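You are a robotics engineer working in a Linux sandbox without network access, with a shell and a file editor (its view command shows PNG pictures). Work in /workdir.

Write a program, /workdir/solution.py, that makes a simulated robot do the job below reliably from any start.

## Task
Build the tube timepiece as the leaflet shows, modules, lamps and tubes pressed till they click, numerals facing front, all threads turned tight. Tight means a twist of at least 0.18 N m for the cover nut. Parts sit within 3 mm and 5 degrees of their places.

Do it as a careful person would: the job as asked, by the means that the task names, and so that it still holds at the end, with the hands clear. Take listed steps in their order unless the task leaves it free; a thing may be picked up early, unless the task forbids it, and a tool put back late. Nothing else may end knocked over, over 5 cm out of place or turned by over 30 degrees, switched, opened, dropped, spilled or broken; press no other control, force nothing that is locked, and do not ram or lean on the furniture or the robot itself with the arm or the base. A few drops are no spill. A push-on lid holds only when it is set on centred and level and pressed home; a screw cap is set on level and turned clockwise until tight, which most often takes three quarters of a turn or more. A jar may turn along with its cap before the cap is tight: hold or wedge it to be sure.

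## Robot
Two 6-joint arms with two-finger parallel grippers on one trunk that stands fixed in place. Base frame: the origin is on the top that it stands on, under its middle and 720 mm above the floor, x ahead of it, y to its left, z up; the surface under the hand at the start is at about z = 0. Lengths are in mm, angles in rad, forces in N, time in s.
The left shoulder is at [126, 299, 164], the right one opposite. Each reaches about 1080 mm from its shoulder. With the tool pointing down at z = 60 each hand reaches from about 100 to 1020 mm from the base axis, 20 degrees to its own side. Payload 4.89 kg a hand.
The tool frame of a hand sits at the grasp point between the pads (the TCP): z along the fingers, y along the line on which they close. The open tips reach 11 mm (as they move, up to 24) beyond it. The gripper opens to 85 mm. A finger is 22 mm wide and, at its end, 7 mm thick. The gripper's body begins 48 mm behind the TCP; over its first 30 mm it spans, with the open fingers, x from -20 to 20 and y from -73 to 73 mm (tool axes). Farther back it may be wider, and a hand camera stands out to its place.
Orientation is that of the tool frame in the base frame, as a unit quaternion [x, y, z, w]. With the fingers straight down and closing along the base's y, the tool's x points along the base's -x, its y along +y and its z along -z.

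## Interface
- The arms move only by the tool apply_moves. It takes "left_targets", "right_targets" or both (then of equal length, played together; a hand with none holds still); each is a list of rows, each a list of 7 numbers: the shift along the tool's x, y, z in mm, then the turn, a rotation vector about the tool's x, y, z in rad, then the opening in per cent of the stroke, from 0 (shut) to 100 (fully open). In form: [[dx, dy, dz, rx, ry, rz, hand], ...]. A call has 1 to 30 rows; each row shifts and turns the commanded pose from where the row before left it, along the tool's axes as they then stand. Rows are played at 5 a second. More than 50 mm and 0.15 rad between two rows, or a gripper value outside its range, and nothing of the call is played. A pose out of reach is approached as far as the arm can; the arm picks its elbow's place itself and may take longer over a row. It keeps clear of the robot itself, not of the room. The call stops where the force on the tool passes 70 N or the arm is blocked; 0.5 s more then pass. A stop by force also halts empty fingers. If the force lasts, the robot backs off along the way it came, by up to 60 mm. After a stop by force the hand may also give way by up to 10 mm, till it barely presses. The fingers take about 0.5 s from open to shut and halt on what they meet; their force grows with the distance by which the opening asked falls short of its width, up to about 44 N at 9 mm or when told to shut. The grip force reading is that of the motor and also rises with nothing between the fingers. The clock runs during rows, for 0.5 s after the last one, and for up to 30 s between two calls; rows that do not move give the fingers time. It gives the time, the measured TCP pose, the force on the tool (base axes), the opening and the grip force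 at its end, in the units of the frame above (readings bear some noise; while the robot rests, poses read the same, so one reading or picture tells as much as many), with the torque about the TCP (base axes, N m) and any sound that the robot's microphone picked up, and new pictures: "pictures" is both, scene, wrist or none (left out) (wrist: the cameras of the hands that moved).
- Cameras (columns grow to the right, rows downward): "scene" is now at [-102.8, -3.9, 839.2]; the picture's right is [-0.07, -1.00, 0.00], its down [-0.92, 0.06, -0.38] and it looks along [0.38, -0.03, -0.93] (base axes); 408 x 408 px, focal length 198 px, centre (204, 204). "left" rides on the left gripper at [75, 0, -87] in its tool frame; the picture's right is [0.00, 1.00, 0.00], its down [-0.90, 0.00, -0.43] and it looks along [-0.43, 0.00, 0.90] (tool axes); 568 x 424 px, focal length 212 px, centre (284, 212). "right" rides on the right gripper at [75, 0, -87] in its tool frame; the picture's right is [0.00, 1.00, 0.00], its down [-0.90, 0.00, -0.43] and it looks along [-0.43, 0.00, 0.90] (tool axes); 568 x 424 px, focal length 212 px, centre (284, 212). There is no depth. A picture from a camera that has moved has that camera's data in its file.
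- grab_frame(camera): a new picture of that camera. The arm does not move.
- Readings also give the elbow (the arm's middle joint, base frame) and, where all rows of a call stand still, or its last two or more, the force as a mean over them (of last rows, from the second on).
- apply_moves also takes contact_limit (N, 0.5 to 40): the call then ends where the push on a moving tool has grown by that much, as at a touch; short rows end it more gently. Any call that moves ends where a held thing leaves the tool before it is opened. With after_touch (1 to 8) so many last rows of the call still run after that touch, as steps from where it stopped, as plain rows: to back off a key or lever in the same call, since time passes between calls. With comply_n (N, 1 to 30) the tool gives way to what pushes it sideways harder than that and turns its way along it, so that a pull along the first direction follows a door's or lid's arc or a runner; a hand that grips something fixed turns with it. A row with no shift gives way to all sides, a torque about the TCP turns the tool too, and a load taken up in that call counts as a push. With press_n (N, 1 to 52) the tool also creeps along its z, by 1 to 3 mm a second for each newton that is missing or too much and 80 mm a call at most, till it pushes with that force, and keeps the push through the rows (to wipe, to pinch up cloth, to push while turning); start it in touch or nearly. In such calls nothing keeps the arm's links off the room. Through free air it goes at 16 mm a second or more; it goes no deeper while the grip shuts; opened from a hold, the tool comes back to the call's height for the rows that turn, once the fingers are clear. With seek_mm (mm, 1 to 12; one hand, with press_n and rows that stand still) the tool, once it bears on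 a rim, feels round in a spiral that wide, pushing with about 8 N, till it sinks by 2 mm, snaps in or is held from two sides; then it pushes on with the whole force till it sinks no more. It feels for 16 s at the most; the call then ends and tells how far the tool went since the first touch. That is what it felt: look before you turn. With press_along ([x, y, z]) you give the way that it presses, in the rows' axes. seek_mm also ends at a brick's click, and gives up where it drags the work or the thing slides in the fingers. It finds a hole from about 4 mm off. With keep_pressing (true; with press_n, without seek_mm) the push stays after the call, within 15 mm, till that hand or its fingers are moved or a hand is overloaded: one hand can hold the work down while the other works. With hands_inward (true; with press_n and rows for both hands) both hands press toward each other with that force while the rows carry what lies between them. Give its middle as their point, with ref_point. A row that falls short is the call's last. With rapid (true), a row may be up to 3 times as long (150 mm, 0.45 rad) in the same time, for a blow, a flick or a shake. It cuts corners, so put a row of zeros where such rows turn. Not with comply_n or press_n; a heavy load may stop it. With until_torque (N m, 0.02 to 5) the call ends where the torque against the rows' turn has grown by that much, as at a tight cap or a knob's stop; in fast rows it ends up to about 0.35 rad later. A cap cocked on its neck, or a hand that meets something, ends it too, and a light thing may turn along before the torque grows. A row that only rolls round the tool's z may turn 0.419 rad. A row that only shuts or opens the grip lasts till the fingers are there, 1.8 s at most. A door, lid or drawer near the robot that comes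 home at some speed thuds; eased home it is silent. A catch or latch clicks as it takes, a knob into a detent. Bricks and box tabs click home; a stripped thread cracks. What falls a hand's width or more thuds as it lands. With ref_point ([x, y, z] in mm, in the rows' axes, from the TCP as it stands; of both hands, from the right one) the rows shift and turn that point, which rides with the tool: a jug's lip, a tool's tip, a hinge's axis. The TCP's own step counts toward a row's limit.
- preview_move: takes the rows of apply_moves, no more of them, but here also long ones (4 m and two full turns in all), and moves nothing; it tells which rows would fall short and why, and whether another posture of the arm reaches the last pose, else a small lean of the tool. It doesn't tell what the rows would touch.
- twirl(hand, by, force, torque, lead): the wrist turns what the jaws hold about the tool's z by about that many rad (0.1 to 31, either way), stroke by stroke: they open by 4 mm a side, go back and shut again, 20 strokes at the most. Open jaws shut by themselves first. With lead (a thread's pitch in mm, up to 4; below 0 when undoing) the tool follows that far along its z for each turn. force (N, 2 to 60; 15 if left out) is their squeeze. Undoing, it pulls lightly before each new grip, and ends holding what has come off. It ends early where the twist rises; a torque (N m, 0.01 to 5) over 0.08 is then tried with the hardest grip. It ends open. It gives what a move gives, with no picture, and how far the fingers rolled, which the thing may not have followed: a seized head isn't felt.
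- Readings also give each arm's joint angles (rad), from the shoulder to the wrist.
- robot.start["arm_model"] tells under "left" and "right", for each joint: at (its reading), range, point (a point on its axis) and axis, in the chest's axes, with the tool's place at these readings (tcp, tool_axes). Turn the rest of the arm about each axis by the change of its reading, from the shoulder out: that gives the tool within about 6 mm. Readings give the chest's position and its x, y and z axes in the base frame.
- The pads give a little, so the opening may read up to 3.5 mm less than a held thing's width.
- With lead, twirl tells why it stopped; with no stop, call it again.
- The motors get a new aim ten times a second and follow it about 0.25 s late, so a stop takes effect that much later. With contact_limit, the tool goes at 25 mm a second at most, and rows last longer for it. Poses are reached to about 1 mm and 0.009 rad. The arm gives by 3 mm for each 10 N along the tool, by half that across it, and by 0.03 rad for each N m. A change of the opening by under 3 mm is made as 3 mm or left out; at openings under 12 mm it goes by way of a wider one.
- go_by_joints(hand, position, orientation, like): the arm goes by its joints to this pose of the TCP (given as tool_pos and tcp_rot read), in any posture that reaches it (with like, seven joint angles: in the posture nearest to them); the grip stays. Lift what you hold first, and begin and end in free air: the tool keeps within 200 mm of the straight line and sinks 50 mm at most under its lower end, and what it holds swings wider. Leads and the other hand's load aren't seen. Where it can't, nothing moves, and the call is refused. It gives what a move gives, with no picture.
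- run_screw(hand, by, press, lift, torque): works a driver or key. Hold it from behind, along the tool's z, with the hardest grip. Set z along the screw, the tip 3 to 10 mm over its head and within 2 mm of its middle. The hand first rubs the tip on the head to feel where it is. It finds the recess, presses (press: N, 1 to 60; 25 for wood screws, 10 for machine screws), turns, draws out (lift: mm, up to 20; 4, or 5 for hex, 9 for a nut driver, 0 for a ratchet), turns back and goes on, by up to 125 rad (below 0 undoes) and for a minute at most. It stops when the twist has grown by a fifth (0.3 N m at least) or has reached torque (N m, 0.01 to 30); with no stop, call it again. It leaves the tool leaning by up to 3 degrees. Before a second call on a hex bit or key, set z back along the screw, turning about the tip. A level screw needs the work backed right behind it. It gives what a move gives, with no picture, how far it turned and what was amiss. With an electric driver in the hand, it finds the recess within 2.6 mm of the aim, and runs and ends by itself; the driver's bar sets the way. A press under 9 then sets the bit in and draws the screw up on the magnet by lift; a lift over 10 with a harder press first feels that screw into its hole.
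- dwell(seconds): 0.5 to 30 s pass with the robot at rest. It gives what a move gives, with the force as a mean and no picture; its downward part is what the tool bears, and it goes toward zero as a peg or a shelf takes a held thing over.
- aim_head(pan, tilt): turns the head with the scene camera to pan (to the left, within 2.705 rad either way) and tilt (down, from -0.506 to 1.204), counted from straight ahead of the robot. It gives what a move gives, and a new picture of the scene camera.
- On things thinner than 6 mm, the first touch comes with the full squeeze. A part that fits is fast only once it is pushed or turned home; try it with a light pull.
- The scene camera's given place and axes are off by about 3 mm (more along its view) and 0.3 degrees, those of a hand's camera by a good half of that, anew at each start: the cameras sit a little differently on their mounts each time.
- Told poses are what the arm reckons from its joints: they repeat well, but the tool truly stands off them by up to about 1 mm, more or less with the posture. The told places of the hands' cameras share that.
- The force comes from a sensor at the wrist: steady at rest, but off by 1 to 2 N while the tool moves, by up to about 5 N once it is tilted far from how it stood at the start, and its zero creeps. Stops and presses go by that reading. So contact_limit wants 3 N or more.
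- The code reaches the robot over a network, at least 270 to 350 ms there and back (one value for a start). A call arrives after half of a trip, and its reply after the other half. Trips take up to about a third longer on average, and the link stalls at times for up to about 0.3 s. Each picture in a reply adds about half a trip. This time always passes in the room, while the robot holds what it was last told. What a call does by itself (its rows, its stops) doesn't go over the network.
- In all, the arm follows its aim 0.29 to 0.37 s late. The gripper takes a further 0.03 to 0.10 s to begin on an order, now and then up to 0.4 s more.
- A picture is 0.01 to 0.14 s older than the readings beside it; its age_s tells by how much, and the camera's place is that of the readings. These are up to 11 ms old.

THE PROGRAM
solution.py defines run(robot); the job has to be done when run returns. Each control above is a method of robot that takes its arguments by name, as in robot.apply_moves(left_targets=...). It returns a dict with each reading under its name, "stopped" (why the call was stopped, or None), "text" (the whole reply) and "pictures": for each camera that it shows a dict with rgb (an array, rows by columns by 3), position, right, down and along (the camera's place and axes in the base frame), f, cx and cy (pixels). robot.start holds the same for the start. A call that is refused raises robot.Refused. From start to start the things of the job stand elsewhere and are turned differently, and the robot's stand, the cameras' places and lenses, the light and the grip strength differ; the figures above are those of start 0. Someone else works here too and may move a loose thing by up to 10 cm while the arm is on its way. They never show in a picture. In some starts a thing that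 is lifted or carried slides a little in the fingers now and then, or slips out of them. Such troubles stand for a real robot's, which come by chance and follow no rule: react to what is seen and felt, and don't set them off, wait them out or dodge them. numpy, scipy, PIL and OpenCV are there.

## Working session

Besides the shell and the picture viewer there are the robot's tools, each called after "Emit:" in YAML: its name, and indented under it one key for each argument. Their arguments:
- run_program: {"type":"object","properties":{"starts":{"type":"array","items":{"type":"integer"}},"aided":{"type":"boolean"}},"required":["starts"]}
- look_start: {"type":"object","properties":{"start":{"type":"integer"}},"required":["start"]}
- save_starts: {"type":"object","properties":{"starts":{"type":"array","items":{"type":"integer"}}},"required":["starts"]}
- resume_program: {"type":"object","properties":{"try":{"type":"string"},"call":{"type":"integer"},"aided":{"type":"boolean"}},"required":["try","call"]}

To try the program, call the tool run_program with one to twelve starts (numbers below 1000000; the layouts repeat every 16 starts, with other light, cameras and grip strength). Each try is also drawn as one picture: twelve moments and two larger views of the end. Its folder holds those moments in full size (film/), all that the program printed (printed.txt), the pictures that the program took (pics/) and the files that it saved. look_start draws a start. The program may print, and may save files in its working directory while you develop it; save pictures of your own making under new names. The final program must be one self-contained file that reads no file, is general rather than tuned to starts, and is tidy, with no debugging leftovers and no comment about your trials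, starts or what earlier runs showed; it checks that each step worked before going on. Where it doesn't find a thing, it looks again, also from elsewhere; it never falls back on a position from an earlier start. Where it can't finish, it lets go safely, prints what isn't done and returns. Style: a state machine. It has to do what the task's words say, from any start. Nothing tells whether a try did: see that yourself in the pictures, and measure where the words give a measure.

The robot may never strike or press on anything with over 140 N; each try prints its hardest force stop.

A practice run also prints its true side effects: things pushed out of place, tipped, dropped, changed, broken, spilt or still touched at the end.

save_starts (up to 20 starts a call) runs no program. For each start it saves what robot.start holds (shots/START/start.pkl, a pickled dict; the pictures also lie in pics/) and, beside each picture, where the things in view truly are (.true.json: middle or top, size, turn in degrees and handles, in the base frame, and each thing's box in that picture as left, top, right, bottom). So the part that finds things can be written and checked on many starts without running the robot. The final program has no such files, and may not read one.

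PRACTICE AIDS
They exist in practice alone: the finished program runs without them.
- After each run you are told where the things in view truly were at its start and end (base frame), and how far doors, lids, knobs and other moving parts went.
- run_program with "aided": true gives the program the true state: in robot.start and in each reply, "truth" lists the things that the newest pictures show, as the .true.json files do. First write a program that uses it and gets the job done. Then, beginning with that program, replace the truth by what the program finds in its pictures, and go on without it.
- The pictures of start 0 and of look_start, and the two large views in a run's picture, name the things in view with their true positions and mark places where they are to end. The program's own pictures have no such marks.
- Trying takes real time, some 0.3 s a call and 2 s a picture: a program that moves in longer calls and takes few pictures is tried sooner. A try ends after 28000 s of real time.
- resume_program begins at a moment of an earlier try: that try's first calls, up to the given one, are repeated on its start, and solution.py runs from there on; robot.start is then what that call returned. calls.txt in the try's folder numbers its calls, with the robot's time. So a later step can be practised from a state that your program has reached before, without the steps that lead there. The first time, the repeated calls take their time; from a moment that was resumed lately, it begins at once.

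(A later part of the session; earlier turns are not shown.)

```bash
cd /workdir && cat src/a_head.py src/b_arm.py src/d_body.py
```

```text
"""Builds the tube timepiece: modules, spacers, cover, nuts, lamps and tubes, in the leaflet's order.

Lengths are in mm. A pose is a 4 x 4 matrix in the base frame. One arm works at a time while the
other stands upright. Every part is measured with the hand camera before it is taken, measured again
in the hand against the plinth, set in by touch, and checked before the next one is begun.
"""
import itertools
import re
from collections import Counter
from dataclasses import dataclass, field, replace
from functools import cached_property

import cv2
import numpy as np
from scipy import ndimage
from scipy.spatial.transform import Rotation

HANDS = ('right', 'left')
X, Y, Z = np.eye(3)


# ---------------------------------------------------------------- poses

def pose(position=(0, 0, 0), rotation=np.eye(3)):
    result = np.eye(4)
    result[:3, :3], result[:3, 3] = rotation, position
    return result


def turn(axis, degrees):
    return pose(rotation=Rotation.from_rotvec(np.multiply(axis, np.radians(degrees))).as_matrix())


def upright(x, y, z=0.0, yaw=0.0):
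    return pose((x, y, z)) @ turn(Z, yaw)


def shifted(frame, offset):
    return pose(offset) @ frame


def inverse(frame):
    return pose(-frame[:3, :3].T @ frame[:3, 3], frame[:3, :3].T)


def carry(frame, points):
    return np.asarray(points, float) @ frame[:3, :3].T + frame[:3, 3]


def yaw_of(frame):
    return np.degrees(np.arctan2(frame[1, 0] - frame[0, 1], frame[0, 0] + frame[1, 1]))


def lean_of(frame):
    return np.degrees(np.arccos(np.clip(frame[2, 2], -1, 1)))


def wrap(degrees, period=360):
    return (degrees + period / 2) % period - period / 2


def angle_between(a, b):
    return np.degrees(np.arccos(np.clip((np.trace(a[:3, :3].T @ b[:3, :3]) - 1) / 2, -1, 1)))


def distance(a, b):
    return np.linalg.norm(a[:3, 3] - b[:3, 3])


def straight(start, goal, step, degrees=8.0):
    count = max(1, int(np.ceil(distance(start, goal) / step)), int(np.ceil(angle_between(start, goal) / degrees)))
    spin = Rotation.from_matrix(goal[:3, :3] @ start[:3, :3].T).as_rotvec()
    return [pose(start[:3, 3] + s * (goal[:3, 3] - start[:3, 3]),
                 Rotation.from_rotvec(s * spin).as_matrix() @ start[:3, :3]) for s in np.arange(1, count + 1) / count]


DOWN = turn(Y, 180)


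# ---------------------------------------------------------------- the arms' geometry

SHOULDER = np.array([60.0, -420.0, 164.0])
CAMERA = np.array([75.0, 0.0, -87.0])
MIRROR = {'right': np.diag([1.0, 1, 1, 1]), 'left': np.diag([1.0, -1, 1, 1])}
JOINT_LOW = np.array([-2.9, -1.55, 0.25, -1.05, 0.3, -3.0])
JOINT_HIGH = np.array([2.9, 1.85, 2.76, 4.6, 2.84, 3.0])
PARKED = np.array([1.57, 0.0, 0.6, 3.5, 1.57, 0.0])
LINKS = {'foot': (75, 2), 'column': (60, 3), 'shoulder': (60, 3), 'upper': (50, 10), 'elbow': (55, 3),
         'fore': (38, 11), 'wrist1': (40, 4), 'wrist2': (40, 4), 'gripper': (40, 6), 'knuckles': (23, 5),
         'pads': (11, 3), 'camera': (20, 2)}
LINK_OF = np.repeat(np.arange(len(LINKS)), [count for _, count in LINKS.values()])
RADII = np.array([radius for radius, _ in LINKS.values()], float)[LINK_OF]
ALONG = np.concatenate([np.linspace(0, 1, count) for _, count in LINKS.values()])[:, None]
MAY_MEET = np.array([5, 5, 5, 6, 8, 8, 99, 99, 99, 99, 99, 99])[LINK_OF][:, None] <= LINK_OF
MAST = np.vstack([[[0, 0, 0, 45], [0, 0, 40, 45], [-110, 0, 840, 70]],
                  np.linspace([-50, 0, 90, 20], [-130, 0, 800, 20], 24)])


def forward(hand, q):
    """The tool's pose, and spheres that fill the arm, at the six joint angles q."""
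    ahead = np.array([np.cos(q[0]), np.sin(q[0]), 0])
    side = np.array([-ahead[1], ahead[0], 0])
    pitch = q[1] + q[2] - q[3] + np.pi / 2
    upper, fore, wrist, level = (np.sin(a) * ahead + np.cos(a) * Z
                                 for a in (q[1], q[1] + q[2], pitch, pitch + np.pi / 2))
    shoulder = SHOULDER + 138 * side
    elbow = shoulder + 425 * upper - 131 * side
    first = elbow + 392 * fore
    second = first + 127 * side
    third = second + 100 * wrist
    z = level * np.sin(q[4]) + side * np.cos(q[4])
    x = (side * np.sin(q[4]) - level * np.cos(q[4])) * np.sin(q[5]) - wrist * np.cos(q[5])
    y = (side * np.sin(q[4]) - level * np.cos(q[4])) * np.cos(q[5]) + wrist * np.sin(q[5])
    tcp = third + 242 * z
    ends = np.array([
        (SHOULDER - 164 * Z, SHOULDER - 100 * Z), (SHOULDER - 100 * Z, SHOULDER + 20 * Z),
        (shoulder - 100 * side, shoulder + 20 * side), (shoulder, shoulder + 400 * upper),
        (elbow + 20 * side, elbow + 140 * side), (elbow, first), (first - 20 * side, second),
        (second - 20 * wrist, third), (third - 20 * z, tcp - 85 * z),
        (tcp - 50 * (z + y), tcp - 50 * (z - y)), (tcp + 10 * z - 18 * y, tcp + 10 * z + 18 * y),
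        (tcp + 80 * x - 100 * z - 10 * y, tcp + 80 * x - 100 * z + 10 * y)])[LINK_OF]
    mirror = MIRROR[hand]
    spheres = (ends[:, 0] + ALONG * (ends[:, 1] - ends[:, 0])) @ mirror[:3, :3]
    return mirror @ pose(tcp, np.column_stack([x, y, z])) @ mirror, spheres


def joints_for(hand, tool):
    """The joint angles of the elbow-up posture for this tool pose, or None if it is out of range."""
    tool = MIRROR[hand] @ tool @ MIRROR[hand]
    x, z = tool[:3, 0], tool[:3, 2]
    third = tool[:3, 3] - 242 * z - SHOULDER
    radius = np.hypot(third[0], third[1])
    if radius < 150:
        return None
    heading = wrap(np.arctan2(third[1], third[0]) - np.arcsin(134 / radius), 2 * np.pi)
    ahead = np.array([np.cos(heading), np.sin(heading), 0])
    side = np.array([-ahead[1], ahead[0], 0])
    swing = np.arccos(np.clip(z @ side, -1, 1))
    pitch = np.arctan2(z @ ahead, z[2]) - np.pi / 2
    wrist = np.sin(pitch) * ahead + np.cos(pitch) * Z
    level = np.cos(pitch) * ahead - np.sin(pitch) * Z
    first = third - 100 * wrist
    cosine = ((first @ ahead) ** 2 + first[2] ** 2 - 425 ** 2 - 392 ** 2) / (2 * 425 * 392)
    if abs(cosine) > 1:
        return None
    bend = np.arccos(cosine)
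    lift = np.arctan2(first @ ahead, first[2]) - np.arctan2(392 * np.sin(bend), 425 + 392 * cosine)
    roll = np.arctan2(x @ (side * np.sin(swing) - level * np.cos(swing)), -x @ wrist)
    q = np.array([heading, lift, bend, (lift + bend + np.pi / 2 - pitch + 1.3) % (2 * np.pi) - 1.3, swing, roll])
    return q if np.all((q >= JOINT_LOW) & (q <= JOINT_HIGH)) else None


def gaps(a, b):
    return np.sqrt(np.maximum((a * a).sum(1)[:, None] + (b * b).sum(1) - 2 * a @ b.T, 0))


def self_clearance(spheres, others):
    """How much room an arm has beyond what the robot keeps from itself."""
    return min((gaps(spheres, spheres) - RADII[:, None] - RADII)[MAY_MEET].min() - 30,
               (gaps(spheres, others) - RADII[:, None] - RADII).min() - 35,
               (gaps(spheres, MAST[:, :3]) - RADII[:, None] - MAST[:, 3]).min() - 20)


# ---------------------------------------------------------------- moving the robot

class Trouble(Exception):
    """A step did not go as it should; the state machine decides how to go on."""


def told_pose(reply, hand):
    return pose(reply[hand + '_tool_pos'], Rotation.from_quat(reply[hand + '_tcp_rot']).as_matrix())


def on_grid(tool):
    """The nearest pose that the arm can take: it moves in steps of 1 mm and half a degree."""
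    result = pose(np.round(tool[:3, 3]), tool[:3, :3])
    if lean_of(tool @ DOWN) < 0.3:
        result[:3, :3] = (turn(Z, np.round(2 * yaw_of(tool @ DOWN)) / 2) @ DOWN)[:3, :3]
    return result


class Arm:
    """One arm. It keeps track of the pose that it was last told to take."""
    GIVE = 0.35

    def __init__(self, robot, hand):
        self.robot, self.hand, self.reply = robot, hand, robot.start
        self.aim = self.measured
        self.opening = min(self.gap, 85.0)
        self.heard = ''

    @property
    def measured(self):
        return told_pose(self.reply, self.hand)

    @property
    def joints(self):
        return np.delete(self.reply[self.hand + '_joint angles'], 2)

    @property
    def gap(self):
        return self.reply[self.hand + '_finger_gap']

    @property
    def force(self):
        return np.array(self.reply[self.hand + '_ft_force'])

    @property
    def twist(self):
        return self.reply[self.hand + '_torque'][2]

    def rows(self, path):
        rows = []
        for start, goal in zip([self.aim, *path], path):
            step = inverse(start) @ goal
            spin = Rotation.from_matrix(step[:3, :3]).as_rotvec()
            rows.append([*step[:3, 3].tolist(), *spin.tolist(), float(min(self.opening / 0.85, 100))])
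        return {self.hand + '_targets': rows}

    def play(self, path, **options):
        """Plays the poses as rows. Returns why the arm stopped short, or None."""
        for first in range(0, len(path), 30):
            batch = path[first:first + 30]
            self.reply = self.robot.apply_moves(**self.rows(batch), **options)
            self.heard += ' '.join(re.findall(r'heard: (.*)', self.reply['text']))
            stop = self.reply['stopped']
            if stop and 'measured one' in stop:
                self.aim = self.measured
            elif stop:
                self.aim = self.nearest([self.aim, *batch])
            else:
                self.aim = batch[-1]
            if stop:
                return stop
        return None

    def nearest(self, path):
        fine = [tool for a, b in zip(path, path[1:]) for tool in [a, *straight(a, b, 0.25, 0.25)]]
        measured = self.measured
        return min(fine, key=lambda tool: distance(tool, measured) + angle_between(tool, measured))

    def follow(self, path):
        """Goes along a path through free air and makes sure that it got there."""
        stop = self.play(path)
        for _ in range(2):
            if not stop and (distance(self.aim, self.measured) > 3 or angle_between(self.aim, self.measured) > 2):
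                stop = self.rest()
        if stop or distance(self.aim, self.measured) > 3 or angle_between(self.aim, self.measured) > 2:
            self.aim = self.measured
            raise Trouble(f'the {self.hand} arm stopped short: {stop or "it was held back"}')

    def line(self, goal, step=40.0):
        self.follow(straight(self.aim, goal, step))

    def rest(self, rows=1, **options):
        return self.play([self.aim] * rows, **options)

    def grip(self, opening):
        self.opening = opening
        self.rest()
        return self.gap

    def feel(self, goal, force=4.0, step=1.5):
        """Moves straight toward the goal until it touches. Returns whether it touched."""
        return bool(self.play(straight(self.aim, goal, step), contact_limit=force))

    def press(self, force, rows=5, **options):
        """Pushes straight down and keeps the push."""
        along = (-self.aim[2, :3]).tolist()
        self.rest(rows, press_n=force, press_along=along, **options)
        drift = self.measured[:3, 3] - self.GIVE * max(self.force[2], 0) * Z - self.aim[:3, 3]
        self.aim = shifted(self.aim, drift if 'seek_mm' in options else drift * Z)

    def settle(self, tool):
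        """Takes a nearby pose as an absolute aim, which ends any doubt about the pose last told."""
        q = joints_for(self.hand, tool)
        try:
            self.reply = self.robot.go_by_joints(
                hand=self.hand, position=tool[:3, 3].tolist(), like=np.insert(q, 2, 0).tolist(),
                orientation=Rotation.from_matrix(tool[:3, :3]).as_quat().tolist())
            self.aim = self.measured if self.reply['stopped'] else tool
        except self.robot.Refused:
            self.line(tool)

    def accepts(self, path):
        """Whether the robot itself finds every pose of this path in reach."""
        try:
            return 'every row is in reach' in self.robot.preview_move(**self.rows(path))['text']
        except self.robot.Refused:
            return False
```

```bash
cd /workdir && cat src/c_space.py src/f_kit.py
```

```text
def tip_reach(opening):
    """How far the fingertips stand beyond the tool's origin at this opening."""
    return np.sqrt(57.5 ** 2 - (opening / 2 - 5.5) ** 2) - 33


def lattice(*axes):
    return np.stack(np.meshgrid(*axes, indexing='ij'), axis=-1).reshape(-1, len(axes)).astype(float)


FINGER = np.vstack([lattice((-11, -4, 4, 11), (0, 7.5), (0, -7, -14)),
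                    lattice((-11, -4, 4, 11), (0, 7, 14), (-20, -29, -38)),
                    lattice((-19, -10, 0, 10, 19), (0, 10, 20, 31), (-46, -58))])


def finger_points(opening):
    finger = FINGER + (0, opening / 2, tip_reach(opening))
    return np.vstack([finger, finger * (1, -1, 1)])


# ---------------------------------------------------------------- the bench and what stands on it

@dataclass
class Solid:
    """A box or, with a radius, a cylinder. Bores are round holes through it: place along x and radius."""
    frame: np.ndarray
    half: tuple
    radius: float = 0.0
    colour: str = 'any'
    bores: tuple = ()
    edged: bool = True

    def moved(self, frame):
        return replace(self, frame=frame @ self.frame)

    def points(self):
        spans = [np.linspace(-h, h, max(2, int(h / 6) + 2)) for h in self.half]
        points = lattice(*spans)
        if self.radius:
            points[:, :2] *= self.radius / np.maximum(np.hypot(*points[:, :2].T), self.radius)[:, None]
        return carry(self.frame, points)

    def corners(self):
        return carry(self.frame, (DRUM if self.radius else CUBE) * self.half)


CUBE = lattice((1, -1), (1, -1), (1, -1))
DRUM = np.array([(np.cos(angle), np.sin(angle), z) for z in (1, -1) for angle in np.arange(16) * np.pi / 8])


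def block(x, y, length, width, bottom, top, colour='any', **more):
    return Solid(pose((x, y, (bottom + top) / 2)), (length / 2, width / 2, (top - bottom) / 2), 0, colour, **more)


def cylinder(x, y, radius, bottom, top, colour='any', **more):
    return Solid(pose((x, y, (bottom + top) / 2)), (radius, radius, (top - bottom) / 2), radius, colour, **more)


class Clutter:
    """Distances from points to a set of solids."""

    def __init__(self, solids, hollow=False):
        solids = list(solids) or [block(0, 0, 1, 1, -100, -99)]
        frames = np.array([inverse(solid.frame) for solid in solids])
        self.axes, self.offsets = frames[:, :3, :3].transpose(0, 2, 1), frames[:, None, :3, 3]
        self.radii = np.array([solid.radius for solid in solids])[:, None]
        self.half = np.array([solid.half for solid in solids])[:, None]
        self.bores = [(index, *bore) for index, solid in enumerate(solids) for bore in solid.bores] if hollow else []

    def distances(self, points):
        local = points @ self.axes + self.offsets
        beyond = np.abs(local) - self.half
        x, y = beyond[..., 0] + self.radii, beyond[..., 1] + self.radii
        side = np.hypot(np.maximum(x, 0), np.maximum(y, 0)) + np.minimum(np.maximum(x, y), 0) - self.radii
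        for index, place, radius in self.bores:
            side[index] = np.maximum(side[index], radius - np.hypot(local[index, :, 0] - place, local[index, :, 1]))
        z = beyond[..., 2]
        return (np.hypot(np.maximum(side, 0), np.maximum(z, 0)) + np.minimum(np.maximum(side, z), 0)).min(0)


MAT_DEPTH, MAT_LENGTH = 218, 900


@dataclass
class Bench:
    """The bench, told by the far and left edges of the kit's mat. Leaflets stand behind the mat."""
    far: float
    left: float

    def clearance(self, points, radii):
        x, y, z = (points + np.outer(radii, (1, 1, -1))).T
        lean = 5 + 0.5 * np.maximum(points[:, 2] - radii / 4, 0)
        beside_leaflet = np.abs(points[:, 1] - self.left + 520) > 170 - radii
        behind = np.maximum(self.far + np.where(beside_leaflet, np.minimum(lean, 40), lean) - x, z - 275)
        over_neighbour = np.minimum(np.minimum(z - 230, self.far - 50 - x), self.left + 230 - y)
        return min(behind.min(), np.maximum(self.left + 135 - y, over_neighbour).min())

    def holds(self, points, margin=0):
        """Which points lie over the part of the bench that belongs to this kit."""
        x, y = points[..., 0], points[..., 1]
        return ((x > -40 - margin) & (x < self.far + 15 + margin)
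                & (y > self.left - MAT_LENGTH - 130 - margin) & (y < self.left + 120 + margin))

    def on_mat(self, points):
        return ((np.abs(points[..., 0] - self.far + MAT_DEPTH / 2) < MAT_DEPTH / 2)
                & (np.abs(points[..., 1] - self.left + MAT_LENGTH / 2) < MAT_LENGTH / 2))


class Planner:
    """Tells whether a pose is free for one arm and finds ways between poses."""
    LOW_LINKS = LINK_OF >= list(LINKS).index('wrist1')
    BULK = LOW_LINKS & (LINK_OF != list(LINKS).index('pads'))

    def __init__(self, hand, other_joints, bench, solids, floor=0.0):
        self.hand, self.bench, self.clutter, self.floor = hand, bench, Clutter(solids), floor
        self.others = forward(HANDS[hand == 'right'], other_joints)[1]

    def room(self, tool, opening, load=None):
        """The arm's room from the robot itself, and the hand's room from everything else."""
        q = joints_for(self.hand, tool)
        if q is None:
            return -99.0, -99.0
        spheres = forward(self.hand, q)[1]
        own = self_clearance(spheres, self.others)
        if own < -20:
            return own, -99.0
        points = carry(tool, finger_points(opening) if load is None else np.vstack([finger_points(opening), load]))
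        radii = np.concatenate([RADII[self.BULK] + 8, np.zeros(len(points))])
        near = np.vstack([spheres[self.BULK], points])
        things = (np.minimum(self.clutter.distances(near), near[:, 2] - self.floor) - radii).min()
        walls = min(self.bench.clearance(spheres, RADII), self.bench.clearance(points, np.zeros(len(points))))
        return own, min(things, walls)

    def sees(self, tool, target):
        """Whether the line from the hand's camera to the target is clear of the robot and of tall things."""
        ray = np.linspace(target, carry(tool, CAMERA), 30)[1:]
        spheres = forward(self.hand, joints_for(self.hand, tool))[1]
        behind = LINK_OF < list(LINKS).index('wrist1')
        robot = np.vstack([np.column_stack([spheres, RADII])[behind], np.column_stack([self.others, RADII]), MAST])
        return (gaps(ray, robot[:, :3]) - robot[:, 3]).min() > 14 and self.clutter.distances(ray[3:]).min() > 4

    def sweep(self, start, goal):
        """Poses along the straight way through joint space; near the bench at evenly changing height."""
        first, last = joints_for(self.hand, start), joints_for(self.hand, goal)
        count = max(2, int(distance(start, goal) / 46), int(angle_between(start, goal) / 8))
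        while True:
            path = [forward(self.hand, q)[0] for q in np.linspace(first, last, count)]
            if max(start[2, 3], goal[2, 3]) < 400:
                for tool, height in zip(path, np.linspace(start[2, 3], goal[2, 3], count)):
                    tool[2, 3] = height
            if all(distance(a, b) < 46 and angle_between(a, b) < 8 for a, b in zip(path, path[1:])):
                return path
            count += 1 + count // 8

    def route(self, start, goal, opening, load=None):
        """A free path of poses from start to goal, as low and as direct as may be, or None."""
        ends = [(end, self.room(end, opening, load)) for end in (start, goal)]

        def free(tool):
            wanted = np.min([np.add(room, -1 + max(distance(tool, end) - 25, 0) / 3) for end, room in ends], axis=0)
            return np.all(np.array(self.room(tool, opening, load)) >= np.clip(wanted, (-15, -20), (12, 14)))

        def leg(a, b):
            if not (free(a) and free(b)):
                return None
            path = self.sweep(a, b)
            halves = [straight(p, q, 23)[0] for p, q in zip(path, path[1:])]
            if not all(free(tool) for tool in path[::4] + path + halves):
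                return None
            jumps = np.diff([joints_for(self.hand, tool) for tool in path], axis=0)
            return [*path[1:], b] if np.abs(jumps).max() < 0.45 else None

        def raised(tool, height):
            return shifted(tool, max(height - tool[2, 3], 0) * Z)

        for height in (0, 110, 135, 160, 200):
            stops = [start, raised(start, height), raised(goal, height), goal]
            legs = [leg(a, b) for a, b in zip(stops, stops[1:]) if not np.allclose(a, b)]
            if all(legs):
                return sum(legs, [])
        return self.explore(start, goal, leg, [raised(end, 170) for end in (start, goal)])

    def escape(self, start, opening, load=None):
        """The shortest straight way from a cramped pose to a free one on which the room never shrinks."""
        if min(self.room(start, opening, load)) < 0:
            for step in sorted(lattice(range(-320, 81, 40), range(-320, 321, 40), (40, 80, 120)), key=np.linalg.norm):
                if min(self.room(shifted(start, step), opening, load)) > 15:
                    path = straight(start, shifted(start, step), 25)
                    rooms = [min(*self.room(tool, opening, load), 15) for tool in [start, *path]]
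                    if np.all(rooms > np.maximum.accumulate(rooms) - 3):
                        return path
        return []

    def explore(self, start, goal, leg, stops):
        """Grows ways from both ends through ever more distant stops until two of them meet."""
        first, last = joints_for(self.hand, start), joints_for(self.hand, goal)
        if first is None or last is None:
            return None
        chance, sides = np.random.default_rng(0), ([[start]], [[goal]])
        for spread in np.linspace(0.2, 1.2, 250):
            q = first + chance.random() * (last - first) + spread * chance.normal(size=6) * (1, .6, .7, .5, .3, .5)
            stop = stops.pop() if stops else forward(self.hand, np.clip(q, JOINT_LOW + 0.1, JOINT_HIGH - 0.1))[0]
            ways = []
            for side in sides:
                near = sorted(side, key=lambda way: 10 * len(way) + distance(way[-1], stop))[:4]
                ways.append(next((way + path for way in near if (path := leg(way[-1], stop))), None))
                if ways[-1]:
                    side.append(ways[-1])
            if all(ways):
                return ways[0][1:] + ways[1][-2::-1]
        return None


# ---------------------------------------------------------------- the kit

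@dataclass
class Pinch:
    """Where the fingers may take a part: a point, the way they close, the width, and how low they may reach."""
    point: tuple
    azimuth: float
    width: float
    floor: float
    cost: float = 0.0


@dataclass(eq=False)
class Kind:
    """The shape of a thing. Its origin is at the middle of its foot, its front is toward -y.

    It is found by its key colour. Period is the turn after which it looks the same, 0 if it is round.
    Tips are the turns about x at which it can lie, and entry is how far above its seat it meets the socket.
    """
    name: str
    key: str
    solids: list
    holes: tuple = ()
    period: int = 360
    tips: tuple = (0,)
    pinches: tuple = ()
    entry: float = 0.0
    glass: tuple = ()

    def edges(self, eye):
        return np.vstack([silhouette(solid, eye) for solid in self.solids if solid.edged]
                         + [hole for hole in self.holes if eye[2] > hole[0, 2]])

    def at(self, frame):
        return [solid.moved(frame) for solid in self.solids]

    @cached_property
    def corners(self):
        return np.vstack([solid.corners() for solid in (*self.solids, *self.glass)])

    @cached_property
    def points(self):
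        return np.vstack([solid.points() for solid in (*self.solids, *self.glass)])

    @cached_property
    def middle(self):
        return (self.corners.min(0) + self.corners.max(0)) / 2

    @cached_property
    def keynote(self):
        """The middle of the part of it that has the key colour."""
        return next(solid for solid in self.solids if solid.colour == self.key).frame[:3, 3]

    @cached_property
    def radius(self):
        return np.linalg.norm(self.corners - self.middle, axis=1).max()

    def lying(self, tip):
        """Its pose when it lies so on level ground, with its middle over the origin."""
        frame = turn(X, tip) @ pose(-self.middle)
        return shifted(frame, -carry(frame, self.corners)[:, 2].min() * Z)


def module(name, colour, length, plug, components, pinches):
    solids = [block(0, 0, plug, 6, 0, 7, 'black'), block(0, 0, length, 24, 7, 8.6, colour),
              block(2.8 - length / 2, -9.2, 5.6, 5.6, 8.6, 8.65, 'white', edged=False), *components]
    corner = segment((-length / 2, -4, 8.6), (8 - length / 2, -12, 8.6), X + Y, 'white')
    return Kind(name, colour, solids, (corner,), tips=(0, 38, -38, 125, -125, 180), pinches=pinches, entry=7)


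def all_round(height, width, floor):
    return tuple(Pinch((0, 0, height), azimuth, width, floor) for azimuth in range(0, 180, 15))


BOARD, ROW, BACK, HOLDER_TOP, SUNK = 27.6, -19.0, 24.0, 14.0, 7.0
TUBE_PLACES, LAMP_PLACES, STUD_PLACES = (-88, -62, -13, 13, 62, 88), (-37.5, 37.5), (-120, 120)
MODULE_PLACES = ((-75, 'red', 54.5, 39.4), (0, 'blue', 48.6, 31.4), (70, 'purple', 40.5, 23.4))
COVER_BORES = (*[(x, 11) for x in TUBE_PLACES], *[(x, 6.8) for x in LAMP_PLACES], *[(x, 3.6) for x in STUD_PLACES])

PLINTH = Kind('plinth', 'green', [
    block(0, 0, 272, 90, 0, 26, 'wood', edged=False), block(0, 0, 262, 80, 26, BOARD, 'green'),
    *[block(x, BACK, pad, 28.5, BOARD, BOARD + 0.1, colour) for x, colour, pad, _ in MODULE_PLACES],
    *[block(x, BACK, socket, 11.4, BOARD, 35.6, 'dark') for x, _, _, socket in MODULE_PLACES],
    *[cylinder(x, ROW, 11, BOARD, 36.6, 'white') for x in TUBE_PLACES],
    *[cylinder(x, ROW, 7, BOARD, 36.2, 'white') for x in LAMP_PLACES],
    *[cylinder(x, ROW, 3, BOARD, 51.6, edged=False) for x in STUD_PLACES]],
    (*[circle(x, ROW, 36.6, 3.9, 'black', 90, 140) for x in TUBE_PLACES],
     *[circle(x, ROW, 36.2, 2.5, 'black') for x in LAMP_PLACES]))
SUPPLY = module('supply module', 'red', 50, 33,
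                [block(12, 0, 16, 16, 8.6, 17, 'metal'), cylinder(-8, 2, 5, 8.6, 18.6, 'metal')],
                (Pinch((12, 0, 13), 90, 16, 9.6), Pinch((3.5, 1, 13), 0, 33, 9.6, 15)))
CONTROLLER = module('controller module', 'blue', 44, 25,
                    [block(8, 0, 18, 16, 8.6, 16.5, 'metal'), block(-10, 2, 8, 8, 8.6, 9.6, 'dark')],
                    (Pinch((8, 0, 13), 90, 16, 9.6), Pinch((8, 0, 13.5), 0, 18, 10.4, 10)))
TIMEKEEPER = module('timekeeper module', 'purple', 36, 17, [cylinder(5, 0, 9.6, 8.6, 16.7, 'metal')],
                    tuple(Pinch((5, 0, 13), azimuth, 19.4, 9.6, cost)
                          for azimuth, cost in ((90, 0), (0, 5), (45, 10), (135, 10))))
SPACER = Kind('spacer', 'brass', [cylinder(0, 0, 6.6, 0, 11.4, 'brass')],
              period=0, tips=(0, 90), pinches=all_round(7, 13.4, 2), entry=23)
COVER = Kind('cover', 'dark', [block(0, 0, 262, 38, 0, 4, 'dark', bores=COVER_BORES)],
             tuple(circle(x, 0, z, radius, 'any') for x, radius in COVER_BORES for z in (0, 4)), period=180,
             pinches=tuple(Pinch((x, 0, z), 90, 38, z - 3.5, abs(x) + 9 * (z - 2))
                           for x in (0, 25, -25) for z in (2, 4.3)), entry=12)
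NUT = Kind('nut', 'cream', [cylinder(0, 0, 7, 0, 4.5, 'brass'), cylinder(0, 0, 12.6, 4.5, 14.6, 'cream')],
           (circle(0, 0, 14.6, 3.1, 'black'),), period=0, tips=(0, 90, 180), pinches=all_round(9.5, 25.8, 2.5),
           entry=8.6)
LAMP = Kind('lamp', 'orange', [cylinder(0, 0, 2, 0, 7, edged=False), cylinder(0, 0, 6, 7, 28.8, 'white'),
                               cylinder(0, 0, 2.9, 28.8, 42, 'orange')],
            period=0, tips=(90,), pinches=all_round(23, 12.1, 16), entry=7)
TUBE = Kind('tube', 'black', [
    cylinder(0, 0, 3.5, 0, 7, edged=False), cylinder(0, 0, 9.3, 7, 15, 'black'),
    cylinder(0, 0, 6.5, 15, 47.6, 'black', edged=False), cylinder(0, 0, 7.25, 47.6, 48, 'white')],
    period=0, tips=(90,), pinches=all_round(46, 18, 36.5), entry=7.2, glass=(cylinder(0, 0, 9.1, 15, 64),))
TUBE_HOLDER = Kind('tube holder', 'grey', [block(0, 0, 190, 88, 0, HOLDER_TOP, 'grey')])
MODULE_HOLDER = Kind('module holder', 'grey', [block(0, 0, 215, 36, 0, HOLDER_TOP, 'grey')], period=180)
COVER_REST = Kind('cover rest', 'brass', [block(0, 0, 184, 14, 0, 6, 'brass'),
                                          *[block(x, 0, 14, 50, 0, 12, 'brass') for x in (-85, 85)]], period=180)
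SLOTS = {TUBE: lattice((-75, -25, 25), (-26, 26), [SUNK]), LAMP: lattice([75], (-26, 26), [SUNK]),
         SUPPLY: [(73, 0, SUNK)], CONTROLLER: [(3, 0, SUNK)], TIMEKEEPER: [(-75, 0, SUNK)]}
MODULES = (SUPPLY, CONTROLLER, TIMEKEEPER)
TOPS = {PLINTH: BOARD, COVER: 4, TUBE_HOLDER: HOLDER_TOP, MODULE_HOLDER: HOLDER_TOP}
REST_TOP = 12.0

SEATS = [*[(kind, upright(x, BACK, 28.6)) for kind, (x, *_) in zip(MODULES, MODULE_PLACES)],
         *[(SPACER, upright(x, ROW, BOARD)) for x in STUD_PLACES], (COVER, upright(0, ROW, 39.6)),
         *[(NUT, upright(x, ROW, 43.6)) for x in STUD_PLACES], *[(LAMP, upright(x, ROW, 29.4)) for x in LAMP_PLACES],
         *[(TUBE, upright(x, ROW, 29.7)) for x in TUBE_PLACES]]
KIT = Counter(kind for kind, _ in SEATS)


@dataclass(eq=False)
class Thing:
    kind: Kind
    frame: np.ndarray
    merit: float = 0.0
    seated: bool = False

    @property
    def middle(self):
        return carry(self.frame, self.kind.middle)


def solids_of(things, glass=False):
    return [solid.moved(thing.frame) for thing in things for solid in (*thing.kind.solids, *thing.kind.glass * glass)]
```

```bash
cd /workdir && cat src/e_see.py
```

```text
# ---------------------------------------------------------------- measuring with pictures

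@dataclass
class Paint:
    """A colour as bands of hue, saturation and brightness, and the way it differs from its surroundings."""
    hue: tuple = (-999, 999)
    saturation: tuple = (-1, 9)
    brightness: tuple = (-9, 9)
    tint: tuple = (0, 0, 0)


LIGHTER, DARKER = (0.3, 0.5, 0.2), (-0.3, -0.5, -0.2)
PAINTS = {
    'any': Paint(),
    'white': Paint(saturation=(-1, 0.11), brightness=(-0.55, 9), tint=LIGHTER),
    'grey': Paint(saturation=(-1, 0.115), brightness=(-1.25, -0.2)),
    'metal': Paint(saturation=(-1, 0.13), brightness=(-1.4, 9)),
    'dark': Paint(saturation=(-1, 0.3), brightness=(-9, -1.15)),
    'black': Paint(brightness=(-9, -1.0), tint=DARKER),
    'red': Paint((-16, 25), (0.3, 9), tint=(0.7, -0.7, -0.5)),
    'purple': Paint((48, 88), (0.28, 9), tint=(0.3, -1.1, 0.6)),
    'blue': Paint((104, 142), (0.38, 9), tint=(-0.9, -0.2, 0.8)),
    'green': Paint((-172, -135), (0.35, 9), tint=(-0.9, 0.9, -0.2)),
    'orange': Paint((-50, -18), (0.26, 9), (-1.1, 9), (0.9, -0.2, -0.8)),
    'brass': Paint((-92, -54), (0.24, 9), tint=(0.7, 0.3, -1.1)),
    'wood': Paint((-70, 15), (0.08, 0.6)),
    'cream': Paint((-100, -55), (0.1, 0.25), (-0.6, 9), (1.0, 0.5, -1.2))}
MAT_TONE, BENCH_TONE = np.array([-0.12, 0.12, -0.3]), np.array([-0.01, -0.01, 0.13])


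def tones(image):
    """Red against green, blue against green, and brightness, all as logarithms."""
    red, green, blue = np.moveaxis(np.log(image + 6), -1, 0)
    return np.stack([red - green, blue - green, (red + green + blue) / 3], axis=-1)


def within(values, band, softness):
    return np.clip(np.minimum(values - band[0], band[1] - values) / softness + 0.5, 0, 1)


def camera_pose(picture):
    left, _, right = np.linalg.svd(np.column_stack([picture['right'], picture['down'], picture['along']]))
    return pose(picture['position'], left @ right)


def outline(points, tangents, outward, colour):
    """Edge samples, one to a row: place, direction, the way out, and how the inside differs in colour."""
    return np.hstack(np.broadcast_arrays(points, tangents, outward, np.array(PAINTS[colour].tint, float)))


def moved_edges(edges, frame):
    return np.hstack([carry(frame, edges[:, :3]), edges[:, 3:6] @ frame[:3, :3].T,
                      edges[:, 6:9] @ frame[:3, :3].T, edges[:, 9:]])


def segment(start, end, outward, colour):
    start, end = np.array(start, float), np.array(end, float)
    length = np.linalg.norm(end - start)
    count = int(length / (1.2 + length / 120))
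    shares = (np.arange(count)[:, None] + 1) / (count + 1)
    return outline(start + shares * (end - start), (end - start) / length, outward, colour)


def circle(x, y, z, radius, colour, middle=0.0, span=180.0):
    count = int(np.radians(2 * span) * radius / 1.2)
    angles = np.radians(middle + span * (2 * np.arange(count) + 1 - count) / max(count, 1))
    out = np.column_stack([np.cos(angles), np.sin(angles), 0 * angles])
    return outline((x, y, z) + radius * out, np.cross(Z, out), out, colour)


def silhouette(solid, eye):
    """The edges along which a solid stands out against what is behind it."""
    eye, half, edges = carry(inverse(solid.frame), eye), np.array(solid.half), [np.zeros((0, 12))]
    if solid.radius:
        bearing = np.degrees(np.arctan2(eye[1], eye[0]))
        span = np.degrees(np.arccos(min(solid.radius / (np.hypot(*eye[:2]) + 1e-9), 1)))
        for z in (half[2], -half[2]):
            arc = (bearing + 180, 180 - span) if eye[2] * np.sign(z) > half[2] else (bearing, span)
            edges.append(circle(0, 0, z, solid.radius, solid.colour, *arc))
        for angle in np.radians([bearing + span, bearing - span] if span else []):
            out = np.array([np.cos(angle), np.sin(angle), 0])
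            edges.append(segment(solid.radius * out - half * Z, solid.radius * out + half * Z, out, solid.colour))
    else:
        for (a, b, along), (i, j) in itertools.product([(X, Y, Z), (Y, Z, X), (Z, X, Y)], lattice((1, -1), (1, -1))):
            if (eye @ a * i > half @ a) != (eye @ b * j > half @ b):
                middle, out = half * (i * a + j * b), i * a + j * b
                edges.append(segment(middle - half * along, middle + half * along, out, solid.colour))
    return moved_edges(np.vstack(edges), solid.frame)


def fill(image, pixels, value):
    hull = cv2.convexHull(np.round(16 * np.clip(pixels, -3e4, 3e4)).astype(np.int32))
    cv2.fillConvexPoly(image, hull, value, shift=4)


def hand_solids(gap):
    """The gripper in the tool's frame, a little too large, for telling what it hides."""
    tip, solids = tip_reach(gap), [block(0, 0, 42, 110, -110, -58)]
    for side in (1, -1):
        for length, width, bottom, top in ((23, 8, tip - 14, tip + 0.5), (23, 15, tip - 39, tip - 10),
                                           (32, 30, -70, tip - 40)):
            solids.append(block(0, side * (gap + width - 0.6) / 2, length, width, bottom, top))
    return solids


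def rod(start, end, radius):
    axis = (end - start) / np.linalg.norm(end - start)
    frame = pose((start + end) / 2, Rotation.align_vectors([axis], [Z])[0].as_matrix())
    return Solid(frame, (radius, radius, np.linalg.norm(end - start) / 2 + radius), radius)


def robot_solids(joints, looking=None):
    """The mast and both arms, but for the hand whose camera is looking."""
    solids = [cylinder(0, 0, 48, 0, 60), block(-30, 0, 160, 60, 60, 100), rod(MAST[3, :3], MAST[-6, :3], 32)]
    for hand in HANDS:
        spheres = forward(hand, joints[hand])[1]
        solids.append(cylinder(*spheres[0, :2], 77, 0, 50))
        for link in range(1, list(LINKS).index('gripper') if hand == looking else len(LINKS)):
            solids.append(rod(*spheres[LINK_OF == link][[0, -1]], RADII[LINK_OF == link][0] + 6))
    return solids


class View:
    """A picture with the pose of its camera and the parts of the robot that stand in its way."""

    def __init__(self, picture, frame, blockers=(), zoom=1.0):
        self.image = cv2.GaussianBlur(picture['rgb'].astype(np.float32), (0, 0), 0.55)
        self.focal, self.centre = zoom * picture['f'], np.array([picture['cx'], picture['cy']]) - 0.5
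        self.frame, self.blockers = frame, list(blockers)
        self.clear = ~self.covered(self.blockers)
        self.tones, self.paints = tones(cv2.GaussianBlur(self.image, (0, 0), 0.5)), {}

    @property
    def eye(self):
        return self.frame[:3, 3]

    def pixels(self, in_camera):
        return self.centre + self.focal * in_camera[..., :2] / np.maximum(in_camera[..., 2:], 1e-3)

    def project(self, points):
        return self.pixels(carry(inverse(self.frame), points))

    def ground(self, pixels, height):
        """Where the rays through these pixels meet a level plane."""
        flat = (np.asarray(pixels, float) - self.centre) / self.focal
        rays = np.concatenate([flat, np.ones_like(flat[..., :1])], axis=-1) @ self.frame[:3, :3].T
        return self.eye + rays * (height - self.eye[2]) / np.minimum(rays[..., 2:], -1e-3)

    def inside(self, pixels, margin=3):
        size = np.array(self.image.shape[1::-1]) - 1
        return np.all((pixels > margin) & (pixels < size - margin), axis=-1)

    def scale(self, point):
        """Pixels to the millimetre at this point."""
        return self.focal / max(carry(inverse(self.frame), point)[2], 20)

    def sample(self, pixels):
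        where = np.moveaxis(pixels[..., ::-1], -1, 0)
        return np.stack([ndimage.map_coordinates(self.image[..., channel], where, order=1, mode='nearest')
                         for channel in range(3)], axis=-1)

    def look_up(self, layer, points):
        """The values of a layer over the picture at these points, and zero outside of the picture."""
        where = np.moveaxis(self.project(points)[..., ::-1], -1, 0)
        return ndimage.map_coordinates(layer.astype(np.float32), where, order=1)

    def covered(self, solids, margin=0):
        """The pixels that these solids cover."""
        mask = np.zeros(self.image.shape[:2], np.uint8)
        for solid in solids:
            points = carry(inverse(self.frame), solid.corners())
            if points[:, 2].min() < 5:
                points = carry(inverse(self.frame), solid.points())
            if np.any(points[:, 2] > 5):
                fill(mask, self.pixels(points[points[:, 2] > 5]), 1)
        return cv2.dilate(mask, np.ones((2 * margin + 1,) * 2, np.uint8)) > 0

    def balance(self, bench, solids):
        """Takes out the cast and brightness of the picture by the bare mat and bench in it."""
        pixels = np.argwhere((self.clear & ~self.covered(solids, 2))[::5, ::5])[:, ::-1] * 5
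        points = self.ground(pixels, 0)
        off = self.tones[pixels[:, 1], pixels[:, 0]] - np.where(bench.on_mat(points)[:, None], MAT_TONE, BENCH_TONE)
        bare = bench.holds(points, -25)
        self.tones = self.tones - np.median(off[bare] if bare.sum() > 30 else off, axis=0).astype(np.float32)

    def paint(self, colour):
        """How well each pixel agrees with a colour, from 0 to 1."""
        if colour not in self.paints:
            paint, (red, blue, brightness) = PAINTS[colour], np.moveaxis(self.tones, -1, 0)
            saturation = np.hypot(red, blue)
            self.paints[colour] = np.minimum.reduce([
                within(np.degrees(np.arctan2(blue, red)), paint.hue, 10), within(brightness, paint.brightness, 0.25),
                within(saturation, paint.saturation, 0.01 + 0.25 * saturation), self.clear]).astype(np.float32)
        return self.paints[colour]

    def shows(self, points, solids=(), margin=0.6):
        """Which points are in the picture with nothing in the way."""
        seen = self.inside(self.project(points))
        clutter, rays = Clutter([*self.blockers, *solids], hollow=True), self.eye - points
        lengths = np.linalg.norm(rays, axis=1)
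        travelled = np.full(len(points), 2.5)
        for _ in range(45):
            open_ = np.flatnonzero(seen & (travelled < lengths - 25))
            if not len(open_):
                break
            room = clutter.distances(points[open_] + rays[open_] * (travelled / lengths)[open_, None])
            seen[open_] = room > np.minimum(margin, 0.1 * travelled[open_] - 0.3)
            travelled[open_] += np.maximum(room, 1.2)
        return seen

    def across(self, edges, relative):
        """The edges' pixels and their outward normals in the picture."""
        points = carry(relative, edges[:, :3])
        pixels = self.pixels(points)
        along = self.pixels(points + 0.1 * edges[:, 3:6] @ relative[:3, :3].T) - pixels
        out = self.pixels(points + 0.1 * edges[:, 6:9] @ relative[:3, :3].T) - pixels
        normals = along[:, ::-1] * (1, -1) / (np.linalg.norm(along, axis=1, keepdims=True) + 1e-9)
        return pixels, normals * np.where((normals * out).sum(1, keepdims=True) < 0, -1, 1)

    def contrast(self, pixels, normals, tints):
        """How strongly the picture steps across each row of edge samples, in the way that its tint asks."""
        inner, outer = self.sample(pixels - 0.6 * normals), self.sample(pixels + 0.6 * normals)
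        step = (inner - outer) / ((inner + outer).mean((-1, -2), keepdims=True) / 2 + 25)
        return np.where(np.any(tints != 0, axis=-1), (step * tints).sum(-1), np.sqrt((step ** 2).mean(-1)))

    def match(self, edges, relative, reach):
        """Looks across each edge sample for the step in the picture: its pixel, normal and weight."""
        pixels, normals = self.across(edges, relative)
        offsets = np.arange(-reach - 0.25, reach + 0.3, 0.25)
        response = self.contrast(pixels[:, None] + offsets[:, None] * normals[:, None], normals[:, None],
                                 edges[:, None, 9:])
        middle, before, after = response[:, 1:-1], response[:, :-2], response[:, 2:]
        peaks = np.where((middle >= before) & (middle > after), middle, 0)
        best = np.argmax(np.minimum(peaks, 0.25 + 0.1 * peaks) * np.exp(-0.5 * (offsets[1:-1] / reach) ** 2), axis=1)
        rows = np.arange(len(edges))
        low, top, high = before[rows, best], middle[rows, best], after[rows, best]
        shift = offsets[best + 1] + np.clip(0.125 * (low - high) / np.minimum(low - 2 * top + high, -1e-6), -0.2, 0.2)
        return pixels + shift[:, None] * normals, normals, np.clip((peaks[rows, best] - 0.025) / 0.08, 0, 1)


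def nudge(params):
    """A small motion from three shifts in mm and three turns in degrees."""
    return pose(params[:3], Rotation.from_rotvec(np.radians(params[3:6])).as_matrix())


def register(sights, spreads, reaches=(3.0, 2.0, 1.25)):
    """Fits parameters so that edges fall on the steps in the pictures.

    A sight is a view, its edges and a function from the parameters to the edges' frame as the camera
    has it. Spreads say how far each parameter may be expected to stray from zero. Returns the
    parameters, the share of edges that were found in place and how far each parameter is in doubt.
    """
    spreads = np.array(spreads, float)
    params, free = np.zeros(len(spreads)), np.flatnonzero(spreads)
    prior = np.diag(spreads[free] ** -2.0)
    for reach in reaches:
        matches = [view.match(edges, relative(params), reach) for view, edges, relative in sights]
        strengths = np.concatenate([strength for _, _, strength in matches])

        def misses(trial):
            return np.concatenate([((view.pixels(carry(relative(trial), edges[:, :3])) - found) * normals).sum(1)
                                   for (view, edges, relative), (found, normals, _) in zip(sights, matches)])

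        for tolerance in (reach / 2, reach / 3, reach / 4):
            miss = misses(params)
            slopes = np.column_stack([(misses(params + 0.01 * np.eye(len(params))[i]) - miss) / 0.01 for i in free])
            weights = strengths / (1 + (miss / tolerance) ** 2) / 0.6 ** 2
            normal = slopes.T @ (slopes * weights[:, None]) + prior
            params[free] -= np.linalg.solve(normal, slopes.T @ (weights * miss) + prior @ params[free])
    doubt = np.zeros(len(spreads))
    doubt[free] = np.sqrt(np.diag(np.linalg.inv(normal)))
    return params, float(np.mean((np.abs(misses(params)) < 0.7) & (strengths > 0.25))), doubt
```

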